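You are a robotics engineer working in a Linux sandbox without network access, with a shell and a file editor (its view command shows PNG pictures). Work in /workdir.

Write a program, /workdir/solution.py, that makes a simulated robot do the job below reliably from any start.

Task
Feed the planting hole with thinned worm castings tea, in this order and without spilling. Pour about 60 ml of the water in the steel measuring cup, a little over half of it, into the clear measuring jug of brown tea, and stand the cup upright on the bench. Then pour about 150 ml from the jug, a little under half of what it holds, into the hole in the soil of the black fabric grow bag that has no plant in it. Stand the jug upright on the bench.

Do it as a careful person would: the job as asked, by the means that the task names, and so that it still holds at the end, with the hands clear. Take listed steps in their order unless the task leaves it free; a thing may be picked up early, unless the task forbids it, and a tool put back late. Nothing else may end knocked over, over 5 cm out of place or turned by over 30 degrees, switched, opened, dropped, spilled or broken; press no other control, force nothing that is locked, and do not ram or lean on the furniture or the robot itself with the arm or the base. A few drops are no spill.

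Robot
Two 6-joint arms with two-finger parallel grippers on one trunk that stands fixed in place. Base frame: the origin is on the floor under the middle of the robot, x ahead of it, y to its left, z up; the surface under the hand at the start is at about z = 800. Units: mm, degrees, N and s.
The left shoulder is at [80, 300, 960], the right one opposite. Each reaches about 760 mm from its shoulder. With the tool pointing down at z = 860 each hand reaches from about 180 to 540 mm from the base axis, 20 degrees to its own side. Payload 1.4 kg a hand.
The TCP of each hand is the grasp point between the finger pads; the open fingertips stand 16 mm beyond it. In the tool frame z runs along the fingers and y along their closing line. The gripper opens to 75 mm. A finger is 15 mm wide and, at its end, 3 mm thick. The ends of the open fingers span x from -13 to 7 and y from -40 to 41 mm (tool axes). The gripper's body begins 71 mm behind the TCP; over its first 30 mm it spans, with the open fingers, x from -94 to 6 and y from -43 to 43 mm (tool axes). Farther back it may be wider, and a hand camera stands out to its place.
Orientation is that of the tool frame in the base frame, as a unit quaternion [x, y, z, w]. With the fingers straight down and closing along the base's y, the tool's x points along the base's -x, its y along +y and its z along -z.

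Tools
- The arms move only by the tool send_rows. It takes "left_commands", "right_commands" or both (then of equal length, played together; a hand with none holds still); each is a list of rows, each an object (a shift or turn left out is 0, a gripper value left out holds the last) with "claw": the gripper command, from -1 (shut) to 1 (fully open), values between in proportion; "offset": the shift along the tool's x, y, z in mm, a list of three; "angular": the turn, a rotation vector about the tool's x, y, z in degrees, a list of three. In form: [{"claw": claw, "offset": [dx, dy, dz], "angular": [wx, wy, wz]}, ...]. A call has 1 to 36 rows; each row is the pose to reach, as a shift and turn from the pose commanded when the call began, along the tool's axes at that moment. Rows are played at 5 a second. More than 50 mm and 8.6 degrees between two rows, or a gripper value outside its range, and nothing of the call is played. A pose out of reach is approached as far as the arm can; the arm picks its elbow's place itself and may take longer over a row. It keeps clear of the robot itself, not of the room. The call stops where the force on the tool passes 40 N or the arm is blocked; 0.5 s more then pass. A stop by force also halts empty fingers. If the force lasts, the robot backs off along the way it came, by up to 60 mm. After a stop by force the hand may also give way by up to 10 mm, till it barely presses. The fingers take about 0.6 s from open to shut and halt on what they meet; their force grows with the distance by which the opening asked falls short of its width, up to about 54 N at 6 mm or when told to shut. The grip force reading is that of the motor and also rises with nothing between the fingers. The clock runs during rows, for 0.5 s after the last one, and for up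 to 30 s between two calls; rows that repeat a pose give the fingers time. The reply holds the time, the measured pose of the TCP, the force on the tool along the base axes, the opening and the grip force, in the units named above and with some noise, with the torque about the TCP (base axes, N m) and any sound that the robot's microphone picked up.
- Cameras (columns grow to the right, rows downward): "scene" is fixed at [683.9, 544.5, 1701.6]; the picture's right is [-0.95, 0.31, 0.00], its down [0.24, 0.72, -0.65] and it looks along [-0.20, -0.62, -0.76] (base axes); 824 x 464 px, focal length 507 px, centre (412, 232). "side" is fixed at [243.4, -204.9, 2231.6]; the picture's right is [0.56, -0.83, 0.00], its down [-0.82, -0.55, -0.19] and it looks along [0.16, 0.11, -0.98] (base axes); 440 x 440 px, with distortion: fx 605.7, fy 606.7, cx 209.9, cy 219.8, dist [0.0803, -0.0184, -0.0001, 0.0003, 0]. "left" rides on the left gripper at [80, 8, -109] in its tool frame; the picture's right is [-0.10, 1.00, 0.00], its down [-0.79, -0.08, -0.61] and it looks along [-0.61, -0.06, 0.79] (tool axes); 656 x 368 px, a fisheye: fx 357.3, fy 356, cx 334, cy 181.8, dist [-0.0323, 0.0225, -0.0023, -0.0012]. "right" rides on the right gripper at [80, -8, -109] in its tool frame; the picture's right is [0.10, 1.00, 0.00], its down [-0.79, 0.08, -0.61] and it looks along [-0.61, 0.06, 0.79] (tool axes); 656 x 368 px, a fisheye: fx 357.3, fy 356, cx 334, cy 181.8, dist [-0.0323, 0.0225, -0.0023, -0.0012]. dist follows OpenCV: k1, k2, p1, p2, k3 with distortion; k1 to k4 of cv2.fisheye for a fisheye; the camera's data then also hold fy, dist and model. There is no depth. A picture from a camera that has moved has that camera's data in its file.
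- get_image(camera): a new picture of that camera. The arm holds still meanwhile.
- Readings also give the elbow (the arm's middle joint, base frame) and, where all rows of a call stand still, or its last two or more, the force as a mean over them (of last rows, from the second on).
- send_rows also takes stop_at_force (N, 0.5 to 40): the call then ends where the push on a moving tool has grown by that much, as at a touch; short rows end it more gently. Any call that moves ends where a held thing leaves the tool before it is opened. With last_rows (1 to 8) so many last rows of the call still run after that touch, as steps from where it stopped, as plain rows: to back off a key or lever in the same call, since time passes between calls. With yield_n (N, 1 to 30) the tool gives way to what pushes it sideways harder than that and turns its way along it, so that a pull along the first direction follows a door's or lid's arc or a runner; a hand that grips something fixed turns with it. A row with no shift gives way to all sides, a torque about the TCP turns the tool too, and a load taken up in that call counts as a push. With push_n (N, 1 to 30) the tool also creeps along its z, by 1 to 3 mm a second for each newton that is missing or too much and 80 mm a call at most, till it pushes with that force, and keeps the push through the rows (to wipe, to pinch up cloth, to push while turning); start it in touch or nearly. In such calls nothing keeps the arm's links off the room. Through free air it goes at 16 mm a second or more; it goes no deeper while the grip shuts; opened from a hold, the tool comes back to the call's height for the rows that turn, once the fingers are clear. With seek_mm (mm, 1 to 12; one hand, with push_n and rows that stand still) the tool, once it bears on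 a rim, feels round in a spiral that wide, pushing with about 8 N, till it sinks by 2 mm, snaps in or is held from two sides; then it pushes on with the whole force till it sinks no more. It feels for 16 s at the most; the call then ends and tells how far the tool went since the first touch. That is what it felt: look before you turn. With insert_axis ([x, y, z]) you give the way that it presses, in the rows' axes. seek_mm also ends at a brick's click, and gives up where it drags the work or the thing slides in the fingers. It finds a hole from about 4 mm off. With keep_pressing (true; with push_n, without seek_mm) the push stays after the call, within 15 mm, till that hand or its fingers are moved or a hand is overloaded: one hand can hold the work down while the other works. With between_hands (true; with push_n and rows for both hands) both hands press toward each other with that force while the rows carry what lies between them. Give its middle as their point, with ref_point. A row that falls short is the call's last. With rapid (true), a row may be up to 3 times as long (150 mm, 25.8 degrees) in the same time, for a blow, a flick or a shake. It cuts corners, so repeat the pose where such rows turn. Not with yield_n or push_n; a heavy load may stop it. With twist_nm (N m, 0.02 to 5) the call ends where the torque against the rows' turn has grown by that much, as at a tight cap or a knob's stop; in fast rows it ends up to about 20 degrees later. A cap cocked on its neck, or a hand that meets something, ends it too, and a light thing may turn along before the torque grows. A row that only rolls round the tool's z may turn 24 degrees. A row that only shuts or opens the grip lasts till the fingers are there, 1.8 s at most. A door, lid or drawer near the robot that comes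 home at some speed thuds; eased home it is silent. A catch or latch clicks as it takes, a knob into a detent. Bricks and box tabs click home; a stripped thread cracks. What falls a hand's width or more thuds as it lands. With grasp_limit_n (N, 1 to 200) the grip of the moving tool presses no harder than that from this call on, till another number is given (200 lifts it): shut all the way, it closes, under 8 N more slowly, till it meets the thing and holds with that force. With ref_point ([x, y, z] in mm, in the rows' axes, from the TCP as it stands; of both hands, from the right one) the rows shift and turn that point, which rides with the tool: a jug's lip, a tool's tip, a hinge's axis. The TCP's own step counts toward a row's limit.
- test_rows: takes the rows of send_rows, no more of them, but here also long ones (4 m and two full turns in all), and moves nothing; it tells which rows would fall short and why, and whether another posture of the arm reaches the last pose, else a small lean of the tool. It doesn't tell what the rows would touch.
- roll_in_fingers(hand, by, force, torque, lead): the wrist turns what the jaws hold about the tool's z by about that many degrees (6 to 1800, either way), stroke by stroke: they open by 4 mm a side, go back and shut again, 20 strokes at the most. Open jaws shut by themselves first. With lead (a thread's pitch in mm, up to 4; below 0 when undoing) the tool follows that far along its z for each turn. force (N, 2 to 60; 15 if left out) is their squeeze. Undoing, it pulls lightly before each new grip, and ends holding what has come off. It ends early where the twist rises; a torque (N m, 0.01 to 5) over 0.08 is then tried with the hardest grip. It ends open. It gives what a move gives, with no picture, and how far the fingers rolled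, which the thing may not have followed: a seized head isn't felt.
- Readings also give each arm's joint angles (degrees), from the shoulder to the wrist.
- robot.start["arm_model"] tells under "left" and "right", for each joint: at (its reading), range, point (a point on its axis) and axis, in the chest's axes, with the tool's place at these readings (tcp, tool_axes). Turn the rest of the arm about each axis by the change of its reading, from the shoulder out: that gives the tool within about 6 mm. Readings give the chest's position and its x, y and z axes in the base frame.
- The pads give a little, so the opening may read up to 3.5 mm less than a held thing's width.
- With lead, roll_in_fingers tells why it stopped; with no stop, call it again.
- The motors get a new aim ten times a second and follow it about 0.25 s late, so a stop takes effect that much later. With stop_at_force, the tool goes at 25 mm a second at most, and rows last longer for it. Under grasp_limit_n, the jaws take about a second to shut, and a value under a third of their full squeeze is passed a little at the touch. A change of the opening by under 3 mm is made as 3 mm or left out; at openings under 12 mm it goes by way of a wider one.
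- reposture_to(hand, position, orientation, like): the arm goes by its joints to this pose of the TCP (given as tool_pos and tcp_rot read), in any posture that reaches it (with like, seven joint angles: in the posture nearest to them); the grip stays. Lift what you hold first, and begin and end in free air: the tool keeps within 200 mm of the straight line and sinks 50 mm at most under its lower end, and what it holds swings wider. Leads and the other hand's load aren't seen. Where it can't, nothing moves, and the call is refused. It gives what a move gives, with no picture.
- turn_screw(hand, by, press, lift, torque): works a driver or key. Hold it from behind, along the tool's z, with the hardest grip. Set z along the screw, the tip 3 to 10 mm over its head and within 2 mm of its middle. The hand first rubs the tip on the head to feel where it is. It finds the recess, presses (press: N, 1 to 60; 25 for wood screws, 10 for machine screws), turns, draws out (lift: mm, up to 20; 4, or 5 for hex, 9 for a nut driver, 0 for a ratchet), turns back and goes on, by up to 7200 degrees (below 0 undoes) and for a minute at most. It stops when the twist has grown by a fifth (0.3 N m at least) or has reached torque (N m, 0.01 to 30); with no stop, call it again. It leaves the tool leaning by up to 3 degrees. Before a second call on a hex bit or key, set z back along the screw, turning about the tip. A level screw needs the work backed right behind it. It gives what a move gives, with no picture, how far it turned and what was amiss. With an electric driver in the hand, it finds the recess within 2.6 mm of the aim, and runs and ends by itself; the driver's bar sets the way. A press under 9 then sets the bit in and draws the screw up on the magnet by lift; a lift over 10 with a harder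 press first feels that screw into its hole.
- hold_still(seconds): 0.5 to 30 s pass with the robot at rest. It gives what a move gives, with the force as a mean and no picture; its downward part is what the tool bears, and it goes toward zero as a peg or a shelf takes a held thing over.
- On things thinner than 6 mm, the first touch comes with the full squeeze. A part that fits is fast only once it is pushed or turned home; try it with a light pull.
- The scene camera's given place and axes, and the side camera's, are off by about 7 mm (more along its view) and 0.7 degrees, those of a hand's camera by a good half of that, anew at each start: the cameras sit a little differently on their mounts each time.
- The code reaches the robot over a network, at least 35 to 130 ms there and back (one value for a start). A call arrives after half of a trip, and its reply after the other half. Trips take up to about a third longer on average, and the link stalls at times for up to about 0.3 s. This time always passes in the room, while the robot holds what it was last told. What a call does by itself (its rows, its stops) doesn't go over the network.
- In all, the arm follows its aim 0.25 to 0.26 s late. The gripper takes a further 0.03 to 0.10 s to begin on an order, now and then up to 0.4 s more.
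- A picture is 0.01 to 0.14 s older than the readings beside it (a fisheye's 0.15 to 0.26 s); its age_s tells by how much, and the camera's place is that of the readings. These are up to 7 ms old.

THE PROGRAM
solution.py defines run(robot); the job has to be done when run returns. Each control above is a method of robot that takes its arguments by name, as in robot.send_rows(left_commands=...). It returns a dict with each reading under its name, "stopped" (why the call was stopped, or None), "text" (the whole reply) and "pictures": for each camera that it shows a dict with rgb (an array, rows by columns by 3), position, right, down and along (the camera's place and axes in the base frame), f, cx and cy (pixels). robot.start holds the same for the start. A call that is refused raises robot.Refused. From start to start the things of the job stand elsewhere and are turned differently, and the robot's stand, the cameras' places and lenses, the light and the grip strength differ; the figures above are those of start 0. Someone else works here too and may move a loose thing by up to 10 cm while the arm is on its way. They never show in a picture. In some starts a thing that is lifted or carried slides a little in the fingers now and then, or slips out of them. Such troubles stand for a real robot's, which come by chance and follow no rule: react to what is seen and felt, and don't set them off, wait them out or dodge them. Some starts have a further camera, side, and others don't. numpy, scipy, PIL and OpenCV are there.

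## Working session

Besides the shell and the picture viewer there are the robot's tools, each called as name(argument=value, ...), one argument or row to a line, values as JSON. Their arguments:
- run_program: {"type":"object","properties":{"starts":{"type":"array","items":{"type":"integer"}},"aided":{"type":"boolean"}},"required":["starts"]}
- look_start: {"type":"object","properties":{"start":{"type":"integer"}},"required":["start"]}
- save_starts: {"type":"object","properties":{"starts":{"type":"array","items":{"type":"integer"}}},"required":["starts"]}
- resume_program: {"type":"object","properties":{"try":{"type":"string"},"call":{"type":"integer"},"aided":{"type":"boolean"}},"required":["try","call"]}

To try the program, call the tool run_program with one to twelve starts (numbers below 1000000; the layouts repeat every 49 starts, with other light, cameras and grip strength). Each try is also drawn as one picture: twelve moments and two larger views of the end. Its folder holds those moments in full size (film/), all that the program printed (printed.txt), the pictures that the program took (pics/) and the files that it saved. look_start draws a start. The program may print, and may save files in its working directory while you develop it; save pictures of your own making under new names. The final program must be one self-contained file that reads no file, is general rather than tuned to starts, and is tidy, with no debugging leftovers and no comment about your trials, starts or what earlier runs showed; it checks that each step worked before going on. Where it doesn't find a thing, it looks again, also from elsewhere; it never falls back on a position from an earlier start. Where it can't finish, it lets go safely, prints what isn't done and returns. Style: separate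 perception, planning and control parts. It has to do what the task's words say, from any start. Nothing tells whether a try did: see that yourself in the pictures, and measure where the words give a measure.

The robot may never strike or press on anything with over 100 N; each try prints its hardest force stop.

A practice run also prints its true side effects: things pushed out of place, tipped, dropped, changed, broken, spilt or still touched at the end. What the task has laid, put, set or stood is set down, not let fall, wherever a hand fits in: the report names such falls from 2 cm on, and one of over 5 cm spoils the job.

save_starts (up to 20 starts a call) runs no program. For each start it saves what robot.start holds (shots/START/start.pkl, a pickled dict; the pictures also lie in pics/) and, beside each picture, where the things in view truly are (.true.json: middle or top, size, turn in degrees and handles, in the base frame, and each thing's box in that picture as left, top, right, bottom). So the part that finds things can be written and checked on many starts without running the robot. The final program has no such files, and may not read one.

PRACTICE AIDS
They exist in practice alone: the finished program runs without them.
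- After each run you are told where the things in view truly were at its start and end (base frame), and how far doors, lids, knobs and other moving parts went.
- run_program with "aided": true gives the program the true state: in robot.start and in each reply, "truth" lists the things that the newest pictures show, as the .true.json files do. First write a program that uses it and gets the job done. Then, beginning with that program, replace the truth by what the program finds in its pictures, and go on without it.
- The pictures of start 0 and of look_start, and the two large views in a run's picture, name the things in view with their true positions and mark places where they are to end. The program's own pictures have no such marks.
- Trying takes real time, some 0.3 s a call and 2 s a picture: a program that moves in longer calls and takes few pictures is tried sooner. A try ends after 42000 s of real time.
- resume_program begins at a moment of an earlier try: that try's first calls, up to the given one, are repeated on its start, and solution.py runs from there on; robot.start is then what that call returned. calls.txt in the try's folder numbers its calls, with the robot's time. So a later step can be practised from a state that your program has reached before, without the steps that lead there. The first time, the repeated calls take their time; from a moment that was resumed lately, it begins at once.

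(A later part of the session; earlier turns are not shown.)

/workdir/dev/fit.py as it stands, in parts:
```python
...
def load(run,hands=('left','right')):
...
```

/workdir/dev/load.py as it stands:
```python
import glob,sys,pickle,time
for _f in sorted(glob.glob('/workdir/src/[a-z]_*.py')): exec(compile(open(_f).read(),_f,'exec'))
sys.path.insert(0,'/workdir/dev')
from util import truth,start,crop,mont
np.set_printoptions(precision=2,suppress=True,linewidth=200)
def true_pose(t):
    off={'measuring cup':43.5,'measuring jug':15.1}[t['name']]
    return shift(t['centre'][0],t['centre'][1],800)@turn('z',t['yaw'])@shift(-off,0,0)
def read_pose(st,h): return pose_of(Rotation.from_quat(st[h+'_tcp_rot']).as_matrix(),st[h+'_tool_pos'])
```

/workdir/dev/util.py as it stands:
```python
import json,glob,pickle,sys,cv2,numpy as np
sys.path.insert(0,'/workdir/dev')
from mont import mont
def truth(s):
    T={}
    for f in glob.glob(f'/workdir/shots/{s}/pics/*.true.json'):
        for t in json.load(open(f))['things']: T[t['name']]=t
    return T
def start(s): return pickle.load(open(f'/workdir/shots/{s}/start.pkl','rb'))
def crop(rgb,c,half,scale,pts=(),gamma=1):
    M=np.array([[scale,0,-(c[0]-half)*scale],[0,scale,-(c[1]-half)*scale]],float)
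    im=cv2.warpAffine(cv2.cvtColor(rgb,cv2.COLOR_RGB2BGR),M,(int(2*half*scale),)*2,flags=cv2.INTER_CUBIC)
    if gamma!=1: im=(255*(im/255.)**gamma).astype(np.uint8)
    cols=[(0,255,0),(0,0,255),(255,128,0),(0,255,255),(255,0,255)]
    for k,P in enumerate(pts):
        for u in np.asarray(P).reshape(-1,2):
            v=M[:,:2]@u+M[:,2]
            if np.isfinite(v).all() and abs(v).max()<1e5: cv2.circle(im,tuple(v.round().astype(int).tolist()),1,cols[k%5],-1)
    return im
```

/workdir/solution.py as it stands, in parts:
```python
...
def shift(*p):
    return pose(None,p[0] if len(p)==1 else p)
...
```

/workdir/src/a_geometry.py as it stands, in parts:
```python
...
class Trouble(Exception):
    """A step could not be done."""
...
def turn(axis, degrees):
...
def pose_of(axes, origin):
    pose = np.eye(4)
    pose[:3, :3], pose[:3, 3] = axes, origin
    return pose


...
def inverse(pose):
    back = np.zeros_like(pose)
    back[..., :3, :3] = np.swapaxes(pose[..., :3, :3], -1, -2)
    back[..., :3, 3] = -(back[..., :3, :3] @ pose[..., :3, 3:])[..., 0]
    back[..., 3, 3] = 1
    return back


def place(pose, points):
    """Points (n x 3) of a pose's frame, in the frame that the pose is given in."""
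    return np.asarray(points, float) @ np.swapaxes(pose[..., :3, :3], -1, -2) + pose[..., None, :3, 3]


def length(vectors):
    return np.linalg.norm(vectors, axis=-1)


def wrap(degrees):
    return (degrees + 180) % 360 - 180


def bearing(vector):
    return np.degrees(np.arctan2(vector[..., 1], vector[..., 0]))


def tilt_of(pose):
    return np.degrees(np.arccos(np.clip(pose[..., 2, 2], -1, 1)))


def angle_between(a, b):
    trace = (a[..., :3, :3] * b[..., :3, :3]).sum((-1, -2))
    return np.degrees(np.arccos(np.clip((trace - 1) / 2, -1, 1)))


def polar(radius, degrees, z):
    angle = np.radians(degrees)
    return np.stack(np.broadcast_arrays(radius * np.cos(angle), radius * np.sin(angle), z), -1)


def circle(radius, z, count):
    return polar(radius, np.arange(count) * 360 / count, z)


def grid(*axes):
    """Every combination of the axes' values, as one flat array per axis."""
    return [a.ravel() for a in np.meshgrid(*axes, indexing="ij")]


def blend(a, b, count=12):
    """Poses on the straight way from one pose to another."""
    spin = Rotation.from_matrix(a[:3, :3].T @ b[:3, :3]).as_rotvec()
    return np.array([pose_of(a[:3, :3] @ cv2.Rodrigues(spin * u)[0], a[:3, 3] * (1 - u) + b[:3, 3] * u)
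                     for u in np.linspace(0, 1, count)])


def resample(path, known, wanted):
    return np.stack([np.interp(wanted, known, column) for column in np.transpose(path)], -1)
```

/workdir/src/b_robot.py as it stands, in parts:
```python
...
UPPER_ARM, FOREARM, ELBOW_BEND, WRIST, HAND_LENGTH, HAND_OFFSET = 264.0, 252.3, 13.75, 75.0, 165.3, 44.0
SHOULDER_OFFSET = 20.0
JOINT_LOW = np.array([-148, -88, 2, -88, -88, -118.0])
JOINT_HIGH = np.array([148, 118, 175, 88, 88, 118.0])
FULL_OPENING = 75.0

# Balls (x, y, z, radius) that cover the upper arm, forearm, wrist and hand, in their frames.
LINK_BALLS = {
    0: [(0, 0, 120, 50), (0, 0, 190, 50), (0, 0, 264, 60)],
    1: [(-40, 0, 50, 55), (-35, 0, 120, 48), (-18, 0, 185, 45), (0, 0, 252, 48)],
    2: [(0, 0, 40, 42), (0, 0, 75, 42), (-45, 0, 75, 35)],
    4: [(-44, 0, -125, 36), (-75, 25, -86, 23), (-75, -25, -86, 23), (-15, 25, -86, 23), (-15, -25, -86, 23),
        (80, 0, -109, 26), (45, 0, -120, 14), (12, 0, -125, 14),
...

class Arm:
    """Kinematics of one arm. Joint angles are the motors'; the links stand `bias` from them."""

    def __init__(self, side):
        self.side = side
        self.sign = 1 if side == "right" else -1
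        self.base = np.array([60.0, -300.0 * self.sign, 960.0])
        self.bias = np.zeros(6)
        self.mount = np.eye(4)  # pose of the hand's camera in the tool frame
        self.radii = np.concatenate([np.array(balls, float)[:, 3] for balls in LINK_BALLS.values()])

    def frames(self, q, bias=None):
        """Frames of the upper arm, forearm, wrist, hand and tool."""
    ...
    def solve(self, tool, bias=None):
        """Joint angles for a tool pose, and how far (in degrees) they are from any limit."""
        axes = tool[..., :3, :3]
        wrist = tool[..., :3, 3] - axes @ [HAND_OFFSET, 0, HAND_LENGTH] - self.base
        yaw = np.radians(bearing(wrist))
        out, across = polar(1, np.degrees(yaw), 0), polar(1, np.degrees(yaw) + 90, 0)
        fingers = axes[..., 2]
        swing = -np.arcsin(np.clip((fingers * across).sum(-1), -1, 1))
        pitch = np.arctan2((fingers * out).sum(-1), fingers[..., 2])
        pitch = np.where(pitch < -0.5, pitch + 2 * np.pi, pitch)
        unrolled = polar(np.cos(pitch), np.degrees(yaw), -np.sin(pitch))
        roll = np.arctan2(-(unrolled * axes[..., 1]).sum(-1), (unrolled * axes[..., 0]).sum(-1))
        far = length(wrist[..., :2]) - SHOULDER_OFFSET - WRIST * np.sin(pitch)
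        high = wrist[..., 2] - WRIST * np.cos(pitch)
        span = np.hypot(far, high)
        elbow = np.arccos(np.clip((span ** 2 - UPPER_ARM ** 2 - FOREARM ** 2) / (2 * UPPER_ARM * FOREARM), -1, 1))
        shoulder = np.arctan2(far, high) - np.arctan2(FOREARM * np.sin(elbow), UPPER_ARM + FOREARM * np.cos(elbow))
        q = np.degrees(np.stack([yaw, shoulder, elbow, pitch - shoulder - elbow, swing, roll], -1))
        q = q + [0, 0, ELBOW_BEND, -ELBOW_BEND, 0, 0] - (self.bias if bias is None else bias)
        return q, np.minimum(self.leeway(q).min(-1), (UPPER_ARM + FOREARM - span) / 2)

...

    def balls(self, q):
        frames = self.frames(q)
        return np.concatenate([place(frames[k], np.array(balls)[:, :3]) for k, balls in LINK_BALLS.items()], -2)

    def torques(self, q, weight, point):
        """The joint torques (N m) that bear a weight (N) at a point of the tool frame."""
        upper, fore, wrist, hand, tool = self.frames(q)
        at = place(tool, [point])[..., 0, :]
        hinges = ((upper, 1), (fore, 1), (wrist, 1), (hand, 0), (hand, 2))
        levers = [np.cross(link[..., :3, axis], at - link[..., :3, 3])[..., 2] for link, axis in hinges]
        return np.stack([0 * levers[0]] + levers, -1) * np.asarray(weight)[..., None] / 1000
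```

View /tmp/m.png

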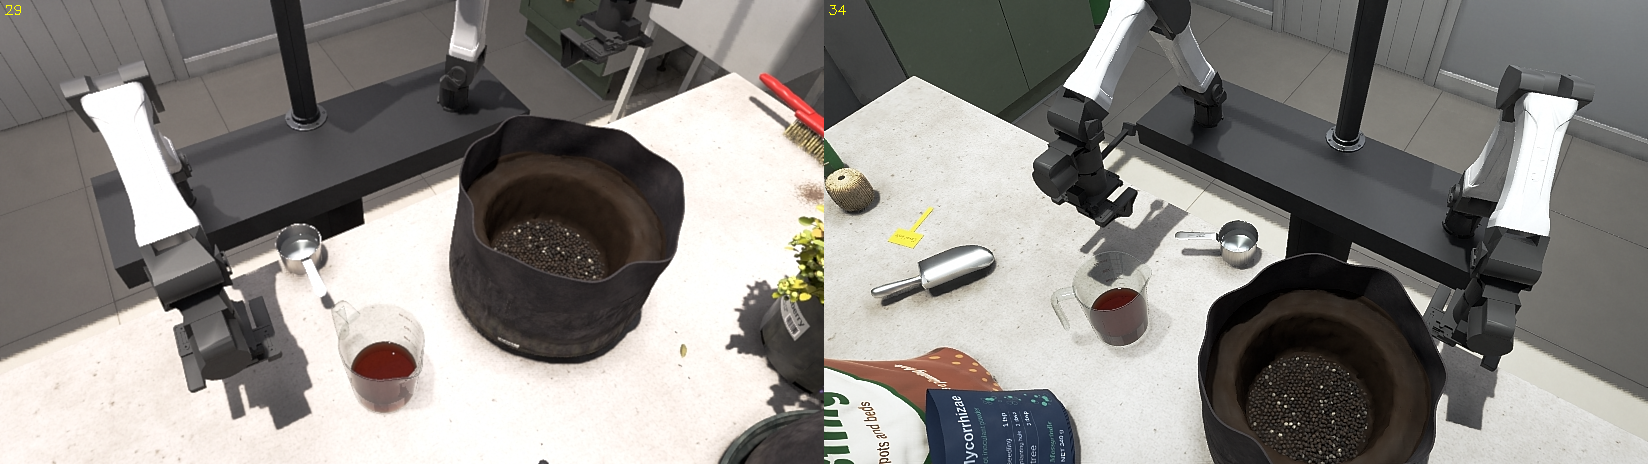

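```bash
cd /workdir && python3 - <<'E'
s=open('src/b_robot.py').read()
a=s.index('# Balls (x, y, z, radius)');b=s.index('class Arm:')
s=s[:a]+'''# Balls (x, y, z, radius) that cover the arm, each in its link's frame; a finger's y counts from its pad.
UPPER_ARM_BALLS = np.array([(0, 0, 120, 50), (0, 0, 190, 50), (0, 0, 264, 65.0)])
FOREARM_BALLS = np.array([(-40, 0, 50, 55), (-35, 0, 120, 48), (-18, 0, 185, 45), (0, 0, 252, 48.0)])
WRIST_BALLS = np.array([(0, 0, 40, 42), (0, 0, 75, 42), (-45, 0, 75, 38.0)])
HAND_BALLS = np.array([(-44, 0, -125, 36), (-72, 25, -86, 24), (-72, -25, -86, 24), (-17, 25, -86, 24),
                       (-17, -25, -86, 24), (85, 0, -109, 26), (48, 0, -120, 14), (14, 0, -125, 14.0)])
FINGER_BALLS = np.array([(-44, 20, -66, 28), (-28, 13, -38, 22), (-14, 7, -14, 15), (-2, 2, 8, 9.0)])


'''+s[b:]
s=s.replace('''        self.radii = np.concatenate([np.array(balls, float)[:, 3] for balls in LINK_BALLS.values()])
''','''        self.opening = FULL_OPENING
''')
a=s.index('    def balls(self, q):');b=s.index('    def torques')
s=s[:a]+'''    def balls(self, q, opening=None):
        """Centres and radii of the balls that cover the arm; the fingers' come last."""
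        upper, fore, wrist, _, tool = self.frames(q)
        finger = FINGER_BALLS + [0, (self.opening if opening is None else opening) / 2, 0, 0]
        parts = [(upper, UPPER_ARM_BALLS), (fore, FOREARM_BALLS), (wrist, WRIST_BALLS), (tool, HAND_BALLS),
                 (tool, finger), (tool, finger * [1, -1, 1, 1])]
        return (np.concatenate([place(frame, balls[:, :3]) for frame, balls in parts], -2),
                np.concatenate([balls[:, 3] for _, balls in parts]))

'''+s[b:]
s=s.replace("JOINT_LOW = np.array([-148, -88, 2, -88, -88, -118.0])","JOINT_LOW = np.array([-148, -88, 18, -88, -80, -118.0])").replace("JOINT_HIGH = np.array([148, 118, 175, 88, 88, 118.0])","JOINT_HIGH = np.array([148, 118, 175, 88, 80, 118.0])")
s=s.replace("return q, np.minimum(self.leeway(q).min(-1), (UPPER_ARM + FOREARM - span) / 2)","return q, np.where(span < UPPER_ARM + FOREARM, self.leeway(q).min(-1), -90)")
open('src/b_robot.py','w').write(s)
E
cat > src/c_shapes.py <<'E'
# ======================================================================================
# The things' shapes. A thing's frame is at the middle of its foot, z up, x along its handle.
# ======================================================================================

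BENCH = 800.0
SOLID = -1e4  # inner radius of a ring that has no hole


@dataclass(frozen=True, eq=False)
class Shape:
    name: str
    height: float
    rim: float  # radius
    rings: tuple  # upright rings (x, inner radius, outer radius, top) that cover it


@dataclass(frozen=True, eq=False)
class Vessel(Shape):
    taper: float  # how far the wall leans out
    pinch_depth: float  # how far under the rim it is held
    skin: np.ndarray  # points on its outside
    weight: float  # N, when empty
    carry_tilt: float  # it can lean this far without losing a drop


CUP = Vessel("cup", 52.0, 39.0, ((0, SOLID, 40, 52), (56, SOLID, 16, 52), (84, SOLID, 16, 52), (110, SOLID, 16, 52)),
             taper=2.0, pinch_depth=5.0, weight=0.7, carry_tilt=12.0,
             skin=np.vstack([circle(37, 0, 10), circle(39, 52, 10), [(65, 0, 50), (95, 0, 50), (123, 0, 50)]]))
JUG = Vessel("jug", 144.5, 59.5, ((0, SOLID, 61, 145), (-58, SOLID, 15, 145), (82, SOLID, 20, 142)),
             taper=4.5, pinch_depth=12.0, weight=1.2, carry_tilt=42.0,
             skin=np.vstack([circle(48, 0, 12), circle(54, 72, 12), circle(60, 145, 12),
                             [(-72, 0, 144), (98, 0, 28), (100, 0, 80), (101, 0, 135)]]))
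BAG = Shape("bag", 236.0, 157.0, ((0, 137, 177, 246), (0, 100, 170, 155), (0, SOLID, 170, 50)))

SPOUT = np.array([-72.0, 0.0, 144.0])
JUG_FLOOR, JUG_BORE, JUG_FLARE = 5.2, 46.46, 0.08  # inside, the radius at height z is BORE + FLARE * z
TEA_LEVEL = 46.0  # where the search for the tea's surface begins
WATER_WEIGHT = 0.00981  # N per ml
HOLE_RADIUS, SOIL_HEIGHT = 112.0, 154.0


def tea_radius(z):
    return JUG_BORE + JUG_FLARE * z


def tea_volume(level):
    return np.pi * (tea_radius(level) ** 3 - tea_radius(JUG_FLOOR) ** 3) / (3 * JUG_FLARE) / 1000


def pouring_tilt(volume):
    """The tilt at which the jug keeps just so much behind its spout."""
    tilts = np.arange(89.0, 10.0, -0.5)
    z = np.arange(JUG_FLOOR + 0.25, JUG.height, 0.5)
    shore = SPOUT[0] + (SPOUT[2] - z) / np.tan(np.radians(tilts))[:, None]
    half_arc = np.arccos(np.clip(-shore / tea_radius(z), -1, 1))
    kept = (tea_radius(z) ** 2 * (half_arc - np.sin(2 * half_arc) / 2)).sum(1) * 0.5 / 1000
    return float(np.interp(volume, kept, tilts))


E
cat > src/e_planning.py <<'E'
# ======================================================================================
# Planning
# ======================================================================================

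WANTED_GAP, LEAST_GAP = 50.0, 22.0
GRIP_OPENING = 42.0
HOVER = 50.0  # how far over its place a pinch or a set-down begins
LIFT = shift(0, 0, HOVER)
FURNITURE = np.array([(0, 0, SOLID, 1e5, BENCH),  # the bench, the beam under the arms, the pole on it
                      (-9850, 0, SOLID, 10000, 848), (-60, 0, SOLID, 40, 3000)])


@dataclass
class Held:
    """A vessel in a hand; `grip` is the tool's pose in the vessel's frame."""
    shape: Vessel
    grip: np.ndarray

    def pose(self, tool):
        return tool @ inverse(self.grip)


class Room:
    """What an arm must keep clear of: upright rings (x, y, inner, outer, top) and balls."""

    def __init__(self, rings=FURNITURE, centres=np.zeros((0, 3)), radii=np.zeros(0)):
        self.rings, self.centres, self.radii = rings, centres, radii

    def with_rings(self, rings):
        return Room(np.vstack([self.rings, rings]), self.centres, self.radii)

    def with_thing(self, shape, pose):
        return self.with_rings([(*place(pose, [(x, 0, 0)])[0, :2], inner, outer, BENCH + top)
                                for x, inner, outer, top in shape.rings])

    def with_balls(self, centres, radii):
        radii = np.broadcast_to(radii, centres.shape[:-1]).ravel()
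        return Room(self.rings, np.vstack([self.centres, centres.reshape(-1, 3)]), np.r_[self.radii, radii])

    def gaps(self, centres, radii=0.0):
        """Each ball's distance from the nearest obstacle, below zero inside one."""
        x, y, inner, outer, top = self.rings.T
        out = np.hypot(centres[..., :1] - x, centres[..., 1:2] - y)
        aside, above = np.maximum(inner - out, out - outer), centres[..., 2:] - top
        inside = np.minimum(np.maximum(aside, above), 0)
        gaps = (np.hypot(np.maximum(aside, 0), np.maximum(above, 0)) + inside).min(-1)
        if len(self.radii):
            squares = (centres ** 2).sum(-1)[..., None] + (self.centres ** 2).sum(-1) - 2 * centres @ self.centres.T
            gaps = np.minimum(gaps, (np.sqrt(np.abs(squares)) - self.radii).min(-1))
        return gaps - radii


def body(arm, q, held=None, opening=None):
    """The balls that cover an arm and what it holds."""
    if held is None:
        return arm.balls(q, opening)
    centres, radii = arm.balls(q, 0.0)
    skin = place(held.pose(arm.tool(q)), held.shape.skin)
    return np.concatenate([centres, skin], -2), np.r_[radii, np.zeros(len(held.shape.skin))]


def ease(arm, tools, room, opening=None):
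    """How much room (mm) the arm has at these tool poses, from the obstacles and its joints' limits."""
    q, leeway = arm.solve(tools)
    score = np.array(2.5 * leeway)
    reached = score > 0
    for part in np.array_split(np.flatnonzero(reached), 1 + reached.sum() // 1000):
        gaps = room.gaps(*arm.balls(q.reshape(-1, 6)[part], opening)).min(-1)
        score.flat[part] = np.minimum(score.flat[part], gaps)
    return score


def relax(arm, path, room, held, tilt_limit):
    """Push a path away from obstacles and limits while keeping it short; its ends stay."""
    def strain(q):
        parts = [np.maximum(WANTED_GAP - room.gaps(*body(arm, q, held)), 0), 8 * np.maximum(8 - arm.leeway(q), 0)]
        if held is not None:
            upright = held.pose(arm.tool(q))
            parts += [40 * upright[..., :2, 2], 15 * np.maximum(tilt_of(upright) - tilt_limit, 0)[..., None]]
        return np.concatenate(parts, -1)

    count = len(path)
    first, second = np.diff(np.eye(count), axis=0), np.diff(np.eye(count), 2, axis=0)
    tension = np.kron(8 * first.T @ first + 20 * second.T @ second, np.diag([1, 1, 1, 0.4, 0.4, 0.2]))
    probes = np.vstack([np.zeros(6), 0.05 * np.eye(6)])[:, None]

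    def cost(way):
        return (strain(way[1:-1]) ** 2).sum() + way.ravel() @ tension @ way.ravel()

    damping, present = 3.0, cost(path)
    for _ in range(40):
        strains = strain(path[1:-1] + probes)
        slopes = (strains[1:] - strains[0]) / 0.05
        stiffness = tension[6:-6, 6:-6] + damping * np.eye(6 * count - 12)
        for k, block in enumerate(np.einsum("ikr,jkr->kij", slopes, slopes)):
            stiffness[6 * k:6 * k + 6, 6 * k:6 * k + 6] += block
        pull = (tension @ path.ravel())[6:-6] + np.einsum("ikr,kr->ki", slopes, strains[0]).ravel()
        trial = path.copy()
        trial[1:-1] -= np.linalg.solve(stiffness, pull).reshape(-1, 6)
        gain = present - cost(trial)
        if gain > 0:
            path, present, damping = trial, present - gain, damping / 2
            if gain < 0.003 * present:
                break
        else:
            damping = 6 * damping + 1
    return path


def plan_path(arm, start, goal, room, held=None):
    """Joint angles on a free way from start to goal, or None."""
    ends = np.array([start, goal])
    least = np.minimum(LEAST_GAP, room.gaps(*body(arm, ends, held)).min(0) - 4)
    tilt_limit = 180 if held is None else max(tilt_of(held.pose(arm.tool(ends))).max(), held.shape.carry_tilt - 4)
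    middle = ends.mean(0)
    detours = [middle, middle + [0, -20, -10, 10, 0, 0], np.r_[middle[0], -15, 65, 60, 0, middle[5]],
               middle + [25, -15, 0, 0, 0, 0], middle + [-25, -15, 0, 0, 0, 0], np.r_[middle[0], -45, 110, 60, 0, 0]]
    for via in detours:
        path = relax(arm, resample([start, via, goal], [0, 0.5, 1], np.linspace(0, 1, 24)), room, held, tilt_limit)
        fine = resample(path, np.arange(24), np.linspace(0, 23, 139))
        clear = (room.gaps(*body(arm, fine, held)) >= least).all()
        level = held is None or tilt_of(held.pose(arm.tool(fine))).max() < tilt_limit + 4
        if clear and level and arm.leeway(fine).min() > min(2, arm.leeway(ends).min() - 1):
            return path
    return None


def straight_path(arm, tools):
    q, leeway = arm.solve(np.array(tools))
    if leeway.min() < -1:
        raise Trouble(f"the {arm.side} arm cannot reach along a straight move")
    return q


def rim_pinches(shape, azimuths):
    """Grips with one finger inside the wall and one outside, the hand leaning along the rim."""
    azimuth, flip, lean = grid(azimuths, (0, 180), (5, 20, 33, 45, 55))
    radius = shape.rim - 1 - shape.pinch_depth * np.tan(np.radians(shape.taper))
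    grips = (turn("z", azimuth) @ shift(radius, 0, shape.height - shape.pinch_depth) @ turn("y", shape.taper)
             @ turn("z", 90 + flip) @ turn("x", 180) @ turn("y", -lean))
    vessel = Room(np.empty((0, 5))).with_thing(shape, shift(0, 0, BENCH))
    clear = vessel.gaps(place(shift(0, 0, BENCH) @ grips, HAND_BALLS[:, :3]), HAND_BALLS[:, 3]).min(-1) > 15
    return grips[clear], azimuth[clear]


def pinch_ease(arm, tools, room):
    """Ease of coming down on pinches at these tool poses."""
    return np.minimum(ease(arm, tools, room, GRIP_OPENING) + 5, ease(arm, LIFT @ tools, room, GRIP_OPENING))


@dataclass
class Pour:
    """A way of tipping a vessel about a point of its lip, which stays over a spot."""
    lip: np.ndarray  # in the vessel's frame
    spot: np.ndarray  # x, y and the height that the vessel stays above
    heading: np.ndarray  # the way that the liquid runs

    def pose(self, tilt):
        depth = self.lip[..., 2] * np.cos(np.radians(tilt))
        return (shift(self.spot[..., 0], self.spot[..., 1], self.spot[..., 2] + depth) @ turn("z", self.heading)
                @ turn("y", tilt) @ turn("z", -bearing(self.lip)) @ shift(*np.moveaxis(-self.lip, -1, 0)))

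    def __getitem__(self, k):
        return Pour(self.lip[k], self.spot[k], self.heading[k])


def pour_ease(arm, pours, grips, shape, tilts, room):
    """Ease of each pour with its grip, at the worst of these tilts."""
    poses = np.array([pours.pose(tilt) for tilt in tilts])
    score = 2.5 * arm.solve(poses @ grips)[1].min(0)
    hopeful = np.argsort(-score)[:min(3000, (score > 0).sum())]
    best = np.full(len(score), -1.0)
    for pose in poses[:, hopeful]:
        score[hopeful] = np.minimum.reduce([score[hopeful], ease(arm, pose @ grips[hopeful], room, 0.0),
                                            room.gaps(place(pose, shape.skin)).min(-1) + 20])
    best[hopeful] = score[hopeful]
    return best


CUP_TILTS, JUG_TILTS = (10, 30, 50, 72), (38, 55, 68, 80)


def cup_pours(arm, grips, jug, room):
    """Ways of pouring from the cup into the jug: each one's grip (by number), the pours and their ease."""
    number, aside, heading = grid(np.arange(len(grips)), (90, 120, 180, 240, 270), np.arange(0, 360, 20))
    azimuth = bearing(grips[number, :3, 3]) + aside
    keep = np.abs(wrap(azimuth)) >= 60  # not over the handle
    number, azimuth, heading = number[keep], azimuth[keep], heading[keep]
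    spot = jug[:3, 3] + polar(0, heading, JUG.height + 24)
    pours = Pour(polar(CUP.rim, azimuth, CUP.height), spot, heading)
    return number, pours, pour_ease(arm, pours, grips[number], CUP, CUP_TILTS, room)


def jug_pours(arm, grips, bag, room):
    """Ways of pouring from the jug into the hole, as for the cup."""
    number, heading, back, height = grid(np.arange(len(grips)), np.arange(0, 360, 15), (0, 25), (215, 240, 265))
    spot = bag[:3, 3] + polar(back, bearing(arm.base - bag[:3, 3]), height)
    pours = Pour(np.tile(SPOUT, (len(number), 1)), spot, heading)
    return number, pours, pour_ease(arm, pours, grips[number], JUG, JUG_TILTS, room)


E
cat > src/f_control.py <<'E'
# ======================================================================================
# Control
# ======================================================================================

STIFFNESS = np.array([1.0, 1.0, 1.0, 0.25, 0.25, 0.25])  # N m per degree
PLAY = np.array([0.2, 0.5, 0.22, 0.3, 0.35, 0.38])  # friction leaves each joint this far behind its command
MOST_ROWS = 36


class Hand:
    """Drives one arm along paths of joint angles, making up for its friction and its sag under a load."""

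    def __init__(self, robot, arm):
        self.robot, self.arm, self.side = robot, arm, arm.side
        self.held = None
        self.weight = 0.0  # the load that the commands allow for
        self.slack = np.zeros(6)  # which way each joint last went, -1 to 1
        self.trim = np.zeros(6)
        self.read(robot.start)
        self.sent, self.aim = self.reading, self.q

    def read(self, reply):
        self.reading = pose_of(Rotation.from_quat(reply[f"{self.side}_tcp_rot"]).as_matrix(),
                               reply[f"{self.side}_tool_pos"])
        self.q = self.arm.solve(self.reading, bias=0)[0]
        self.arm.opening = reply[f"{self.side}_opening"]

    @property
    def tool(self):
        return self.arm.tool(self.q)

    def _send(self, commands, claws=None, **options):
        rows = []
        for k, command in enumerate(commands):
            step = inverse(self.sent) @ command
            rows.append({"offset": step[:3, 3].tolist(),
                         "angular": Rotation.from_matrix(step[:3, :3]).as_rotvec(degrees=True).tolist()})
            if claws is not None:
                rows[-1]["claw"] = float(claws[k])
        reply = self.robot.send_rows(**{f"{self.side}_commands": rows}, **options)
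        self.sent = commands[-1]
        self.read(reply)
        if reply["stopped"]:
            self.sent, self.aim = self.reading, self.q
            raise Trouble(f"the {self.side} arm was stopped ({reply['stopped']})")

    def _play(self, aims, weights, trims):
        slacks = []
        for step in np.diff(np.vstack([self.aim, aims]), axis=0):
            self.slack = np.clip(self.slack + step / (1.5 * PLAY), -1, 1)
            slacks.append(self.slack)
        commands = aims + PLAY * slacks + trims
        if self.held is not None:
            centre = place(inverse(self.held.grip), [(0, 0, 0.3 * self.held.shape.height)])[0]
            commands += self.arm.torques(aims, weights, centre) / STIFFNESS
        self.aim, self.weight, self.trim = aims[-1], weights[-1], trims[-1]
        self._send(self.arm.tool(commands, bias=0))

    def follow(self, path, pace=1.0, weight=None, seconds=0.6):
        """Go along a path, easing in and out, while the load allowed for changes to `weight`."""
        path = np.vstack([self.aim, path])
        tools = self.arm.tool(path)
        steps = np.maximum(length(np.diff(tools[:, :3, 3], axis=0)) / 36, angle_between(tools[:-1], tools[1:]) / 5.5)
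        progress = np.r_[0, np.cumsum(steps / pace + 1e-6)]
        rows = max(1.5 * progress[-1], 5 * seconds)
        calls = int(np.ceil(rows / MOST_ROWS))
        time = np.linspace(0, 1, int(np.ceil(rows / calls)) + 1)[1:]
        before, after, trim = self.weight, self.weight if weight is None else weight, self.trim
        fading = min(progress[-1] * pace / 5, 1)
        for call in range(calls):
            done = (call + time ** 2 * (3 - 2 * time)) / calls
            self._play(resample(path, progress, done * progress[-1]), before + (after - before) * done,
                       trim * (1 - fading * done[:, None]))

    def settle(self, within=2.5):
        """Trim the command until the joints are where they are meant to be."""
        for _ in range(4):
            wanted = self.arm.tool(self.aim)
            if length(wanted[:3, 3] - self.tool[:3, 3]) < within and angle_between(wanted, self.tool) < within / 3:
                return
            trims = self.trim + np.linspace(0.25, 1, 4)[:, None] * np.clip(self.aim - self.q, -2, 2)
            self._play(np.tile(self.aim, (4, 1)), np.full(4, self.weight), trims)

    def wait(self, seconds):
        self.read(self.robot.hold_still(seconds=seconds))

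    def grip(self, opening, rows=5, **options):
        claws = np.linspace(self.arm.opening, opening, rows + 1)[1:] * 2 / FULL_OPENING - 1
        self._send([self.sent] * rows, np.clip(claws, -1, 1), **options)


E
cat > dev/x1.py <<'E'
import pickle
def true_pose(t):
    off={'measuring cup':43.5,'measuring jug':15.1}[t['name']]
    return shift(t['centre'][0],t['centre'][1],800)@turn('z',t['yaw'])@shift(-off,0,0)
def run(robot):
    np.set_printoptions(precision=2,suppress=True,linewidth=200)
    T={t['name']:t for t in robot.start['truth']}
    cup,jug=true_pose(T['measuring cup']),true_pose(T['measuring jug']);bag=shift(*T['open grow bag']['centre'][:2],800)
    R=Hand(robot,Arm('right'));arm=R.arm
    room=Room().with_thing(BAG,bag).with_thing(CUP,cup);full=room.with_thing(JUG,jug)
    R.follow(straight_path(arm,blend(R.tool,shift(0,0,90)@R.tool)))
    grips,az=rim_pinches(JUG,[-120,-90,-60,-45,45,60,90,120]);e=pinch_ease(arm,jug@grips,room);k=e.argmax();G=grips[k];print(e[k],az[k])
    R.follow(plan_path(arm,R.q,arm.solve(LIFT@jug@G)[0],full));print('err',R.aim-R.q);R.grip(GRIP_OPENING)
    R.follow(straight_path(arm,blend(LIFT@jug@G,jug@G)),.4);print('err',R.aim-R.q);R.settle();print('err',R.aim-R.q)
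    R.grip(0,10);print(arm.opening);R.held=Held(JUG,G)
    R.follow(straight_path(arm,blend(jug@G,LIFT@jug@G)),.3,4.2);print('err',R.aim-R.q)
    rng=np.random.default_rng(0);log=[];n=0
    while n<25:
        V=shift(*rng.uniform([300,-500,880],[600,-150,1000]))@turn('z',rng.uniform(-180,180))@turn('y',-rng.uniform(0,35));q,m=arm.solve(V@G)
        if m<10 or room.gaps(*body(arm,q,R.held)).min()<50: continue
        p=plan_path(arm,R.aim,q,room,R.held)
        if p is None: continue
        R.follow(p,.7);R.wait(.5);n+=1
        centre=place(inverse(G),[(0,0,.3*JUG.height)])[0]
        log.append(dict(cmd=arm.solve(R.sent)[0],q=R.q,slack=R.slack,tau=arm.torques(R.q,1.,centre),aim=R.aim));print(R.aim-R.q,R.slack)
    pickle.dump(log,open('fr.pkl','wb'))
    R.follow(plan_path(arm,R.aim,arm.solve(LIFT@jug@G)[0],room,R.held),.7);R.settle()
    R.follow(straight_path(arm,blend(LIFT@jug@G,shift(0,0,8)@jug@G)),.3);R.settle();print('err',R.aim-R.q)
    R.follow(straight_path(arm,[shift(0,0,-3)@jug@G]),.1,0,3);print('err',R.aim-R.q,R.tool[:3,3]-(jug@G)[:3,3])
    R.held=None;R.grip(GRIP_OPENING,10);print('err',R.aim-R.q,R.tool[:3,3]-(jug@G)[:3,3])
    R.follow(straight_path(arm,blend(R.tool,LIFT@jug@G)),.4)
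E
cat src/[a-f]_*.py dev/x1.py > solution.py
```

```text
(no output)
```

run_program(
  starts=[20,18],
  aided=true,
)

```text
start 20: the program ran to its end; ended at 214 s after 68 calls; force stops 0; side effects: none; picture: runs/010_start20/film.png
truly, at the start (base frame, mm): measuring cup middle [382.0, -230.0, 826.0], turned -104.0 degrees; measuring jug middle [590.0, -189.0, 872.0], turned -80.0 degrees; potting bench top [810.0, -40.0, 800.0], turned -90.0 degrees; open grow bag middle [550.0, 221.0, 877.0], turned -90.0 degrees; grow bag rim middle [550.0, 220.0, 993.0]; potting scoop middle [685.0, -520.0, 821.0], turned -28.0 degrees; plant label middle [620.0, -665.0, 801.0], turned -75.0 degrees; mycorrhizae pouch middle [809.0, -122.0, 854.0], turned -121.0 degrees
truly, at the end (base frame, mm): measuring cup middle [382.0, -230.0, 826.0], turned -104.0 degrees; measuring jug middle [585.0, -185.0, 872.0], turned -80.0 degrees; potting bench top [810.0, -40.0, 800.0], turned -90.0 degrees; open grow bag middle [550.0, 221.0, 877.0], turned -90.0 degrees; mycorrhizae pouch middle [809.0, -122.0, 854.0], turned -121.0 degrees; grow bag rim middle [550.0, 220.0, 993.0]; pouch top middle [869.0, -157.0, 927.0]; measuring spoon middle [860.0, 6.0, 804.0], turned -25.0 degrees; potting scoop middle [685.0, -520.0, 821.0], turned -28.0 degrees
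98.78588938923608 -120
err [ 0.05  0.17 -0.42  0.56 -0.15  0.05]
err [-0.13  0.22  0.15  0.21 -0.31 -0.18]
err [-0.04 -0.02 -0.2   0.18  0.15 -0.  ]
5.8
err [ 0.05 -0.67  0.36 -1.39  0.17  0.37]
[-0.04  0.27  0.68 -0.91  0.26 -0.69] [ 1. -1.  1.  1.  1. -1.]
[-0.05  0.84 -0.49 -0.36  0.37 -0.52] [-1.    1.   -1.    1.    1.   -0.81]
[-0.01  0.53  0.1   0.18  0.62 -0.32] [ 1.  1.  1.  1.  1. -1.]
[ 0.05  0.43  0.52 -1.02  0.39 -0.29] [-1. -1.  1.  1.  1. -1.]
[ 0.1   0.47  0.59 -1.14  0.82 -0.4 ] [ 1.  1. -1.  1.  1. -1.]
[ 0.07 -0.05  0.83 -1.1  -0.33 -0.48] [-1. -1.  1.  1. -1. -1.]
[-0.15  0.53  0.71 -0.84  0.79 -0.7 ] [ 1. -1.  1.  1.  1. -1.]
[ 0.2   0.65  0.32 -0.71  0.65 -0.48] [-1.  1. -1.  1.  1. -1.]
[-0.12  0.77  0.7  -1.12  0.32 -0.78] [ 1.   -0.21  1.    1.    1.   -1.  ]
[-0.15  0.82 -0.14 -0.85 -0.45 -0.56] [-1.  1. -1.  1.  1. -1.]
[ 0.05  0.35  0.34 -0.73 -0.05 -0.6 ] [ 1. -1.  1. -1.  1. -1.]
[-0.03  0.34  0.54 -1.23 -0.22 -0.44] [ 1. -1.  1.  1.  1.  1.]
[ 0.09  0.27  0.45 -0.57  0.94 -0.45] [-1.  1.  1.  1.  1. -1.]
[-0.09  0.4   0.45 -0.95  0.12 -0.82] [-1.  1.  1.  1.  1. -1.]
[ 0.1   0.56  0.4  -1.12  0.61 -0.47] [ 1.    1.   -1.   -0.53  1.    1.  ]
[ 0.13  0.25  0.54 -1.02  0.2  -0.48] [-1. -1.  1.  1.  1. -1.]
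[ 0.03  0.86 -0.05 -0.64  0.76 -0.19] [-1.  1. -1.  1.  1.  1.]
[ 0.03  0.78 -0.42 -0.58  0.15 -0.33] [-1.   -0.86  1.    1.    1.   -0.49]
[-0.07  0.3   0.49 -0.97  0.44 -0.78] [ 1.  1.  1.  1.  1. -1.]
[-0.06  0.69 -0.11  0.04  0.89 -0.55] [ 1.  1.  1.  1.  1. -1.]
[ 0.21  0.47  0.21 -0.75 -0.06 -0.43] [-1. -1.  1.  1.  1. -1.]
[-0.03  0.16  0.51 -0.43  0.74 -0.7 ] [ 1.  1. -1.  1.  1.  1.]
[ 0.13  0.46  0.48 -1.1  -0.07 -0.67] [-1.   -1.    1.    0.71 -1.   -1.  ]
[-0.19  0.41  0.1  -0.27  0.72 -0.57] [-1.  1. -1.  1.  1.  1.]
[-0.08  0.7   0.07 -0.91  0.45 -0.5 ] [ 1.  1.  1.  1.  1. -1.]
err [-0.09 -0.24 -0.04  0.13 -0.01  0.12]
err [-0.16  0.03  0.09 -0.52  0.91 -0.15] [-2.89  3.44 -2.  ]
err [-0.1   0.01  0.29 -0.84  0.96 -0.22] [-3.19  3.04 -1.5 ]

start 18: the program ran to its end; ended at 240 s after 68 calls; force stops 0; side effects: none; picture: runs/010_start18/film.png
truly, at the start (base frame, mm): measuring cup middle [436.0, -174.0, 826.0], turned -100.0 degrees; measuring jug middle [589.0, -102.0, 872.0], turned -1.0 degrees; potting bench top [810.0, -40.0, 800.0], turned -90.0 degrees; open grow bag middle [550.0, 221.0, 877.0], turned -90.0 degrees; grow bag rim middle [550.0, 220.0, 993.0]; potting scoop middle [685.0, -520.0, 821.0], turned -28.0 degrees; plant label middle [620.0, -665.0, 801.0], turned -75.0 degrees
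truly, at the end (base frame, mm): measuring cup middle [436.0, -174.0, 826.0], turned -100.0 degrees; measuring jug middle [569.0, -99.0, 872.0], turned 5.0 degrees; potting bench top [810.0, -40.0, 800.0], turned -90.0 degrees; open grow bag middle [550.0, 221.0, 877.0], turned -90.0 degrees; mycorrhizae pouch middle [809.0, -122.0, 854.0], turned -121.0 degrees; pouch top middle [869.0, -157.0, 927.0]; grow bag rim middle [550.0, 220.0, 993.0]; measuring spoon middle [860.0, 6.0, 804.0], turned -25.0 degrees; potting scoop middle [685.0, -520.0, 821.0], turned -28.0 degrees
86.46080418762587 -90
err [ 0.12 -0.41  0.79 -0.26  0.08 -0.08]
err [-0.03 -0.45  0.61 -0.34 -0.19 -0.28]
err [-0.03 -0.45  0.61 -0.34 -0.19 -0.28]
5.6
err [-0.24 -0.31  1.61 -2.16 -1.23 -0.1 ]
[-0.01  0.13  0.85 -1.88 -0.83  0.83] [-1. -1.  1. -1. -1. -1.]
[ 0.38  0.48  0.02 -1.4   0.44  0.58] [ 1. -1. -1.  1.  1.  1.]
[-0.19  0.42  0.18 -0.3  -1.53  0.27] [-1.  1. -1.  1. -1. -1.]
[ 0.13  0.6   0.31 -1.5  -0.53  0.42] [ 1.   -0.81 -1.    1.    1.    1.  ]
[ 0.08 -0.08  0.07 -0.88 -1.26  0.51] [ 1. -1.  1. -1. -1. -1.]
[ 0.06  0.26  0.28 -2.46 -0.5   0.27] [-1.   -1.    0.27 -1.    1.    1.  ]
[-0.03  0.14  0.18 -0.13 -1.62  0.37] [-1. -1. -1.  1. -1. -1.]
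[-0.03  0.24  0.54 -1.16 -0.43  0.36] [ 1. -1. -1. -1. -1.  1.]
[ 0.53  0.46  0.5  -1.98  1.13  0.23] [ 1. -1. -1. -1.  1.  1.]
[ 0.11  0.33  0.38 -2.32 -0.54  0.67] [-1. -1. -1. -1.  1. -1.]
[ 0.05  0.08  0.1  -0.97 -0.87  0.82] [-1.    0.66 -1.   -1.   -1.   -1.  ]
[-0.31  0.23  0.31 -1.61 -0.88  0.27] [ 1. -1. -1. -1. -1.  1.]
[-0.04  0.07  0.24 -1.86 -0.75  0.3 ] [ 1.  1. -1. -1.  1.  1.]
[-0.18  0.62  0.43 -2.6  -0.67  0.66] [-1.   -1.    0.86 -1.   -1.   -1.  ]
[ 0.38  0.42  0.22 -0.88 -1.23  0.66] [-1.  1. -1. -1. -1. -1.]
[-0.01 -0.08  0.36 -1.74 -1.06  0.34] [ 1. -1. -1. -1. -1.  1.]
[ 0.11  0.51  0.18 -0.47 -1.54  0.36] [-1. -1. -1. -1. -1. -1.]
[ 0.21  0.3  -0.01 -1.3   0.93  0.33] [ 1.  1. -1.  1.  1.  1.]
[-0.2   0.18  0.58 -1.18 -1.5   0.54] [-1. -1.  1. -1. -1. -1.]
[ 0.04  0.43  0.35 -1.96  0.79  0.06] [ 1.   -1.    0.89  1.    1.    1.  ]
[-0.01  0.12  0.67 -0.9  -1.64  0.47] [-1.    1.   -1.    0.62 -1.   -1.  ]
[ 0.14  0.39  0.63 -2.71 -0.    0.24] [ 1. -1.  1. -1.  1.  1.]
[-0.21  0.5   0.23 -0.38 -1.83  0.46] [-1.    1.   -1.   -0.62 -1.   -1.  ]
[ 0.09 -0.1   0.63 -0.12 -1.61  0.67] [ 1. -1.  1. -1. -1. -1.]
[ 0.19  0.26  0.65 -1.4   0.14  0.68] [ 1. -1.  1. -1.  1.  1.]
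err [-0.16 -0.63  0.9  -0.63  0.17  0.44]
err [-0.12 -0.04  0.43 -1.38  0.19  0.68] [-4.    0.08 -3.1 ]
err [-0.15 -0.11  0.63 -1.75  0.16  0.77] [-4.7  -0.02 -3.1 ]
```

```bash
cd /workdir
cat > /tmp/a.py <<'E'
exec(open('dev/load.py').read())
for s in (20,18):
    L=pickle.load(open(f'runs/010_start{s}/fr.pkl','rb'))
    d=np.array([l['cmd']-l['q'] for l in L]);sl=np.array([l['slack'] for l in L]);tau=np.array([l['tau'] for l in L])*4.2
    for j in range(6):
        A=np.c_[tau[:,j],sl[:,j]];x=np.linalg.lstsq(A,d[:,j],rcond=None)[0]
        A2=np.c_[tau[:,j],sl[:,j],np.ones(len(L))];x2=np.linalg.lstsq(A2,d[:,j],rcond=None)[0]
        print(s,j,'compl,play',x,'res',round(np.std(A@x-d[:,j]),2),'|',x2,round(np.std(A2@x2-d[:,j]),2),'tau',round(tau[:,j].mean(),2),round(tau[:,j].std(),2))
E
python3 /tmp/a.py
```

```text
20 0 compl,play [0.   0.17] res 0.1 | [0.   0.17 0.  ] 0.1 tau 0.0 0.0
20 1 compl,play [0.7  0.55] res 0.22 | [0.89 0.57 0.3 ] 0.21 tau -1.55 0.3
20 2 compl,play [0.8  0.32] res 0.32 | [ 0.53  0.3  -0.38] 0.31 tau -1.39 0.2
20 3 compl,play [5.73 0.21] res 0.21 | [ 5.61  0.26 -0.1 ] 0.21 tau -0.4 0.2
20 4 compl,play [5.73 0.35] res 0.2 | [ 5.76  0.38 -0.04] 0.2 tau 0.23 0.21
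20 5 compl,play [6.66 0.4 ] res 0.15 | [ 6.03  0.41 -0.12] 0.15 tau -0.2 0.01
18 0 compl,play [0.   0.26] res 0.18 | [0.   0.26 0.05] 0.18 tau 0.0 0.0
18 1 compl,play [0.84 0.48] res 0.21 | [1.07 0.51 0.36] 0.2 tau -1.47 0.31
18 2 compl,play [0.77 0.32] res 0.2 | [0.96 0.34 0.31] 0.19 tau -1.56 0.32
18 3 compl,play [6.59 0.17] res 0.28 | [ 6.43  0.17 -0.11] 0.28 tau -0.55 0.32
18 4 compl,play [7.32 0.19] res 0.28 | [ 6.9   0.28 -0.14] 0.27 tau -0.21 0.31
18 5 compl,play [6.49 0.26] res 0.17 | [2.68 0.26 0.73] 0.16 tau 0.19 0.02
```

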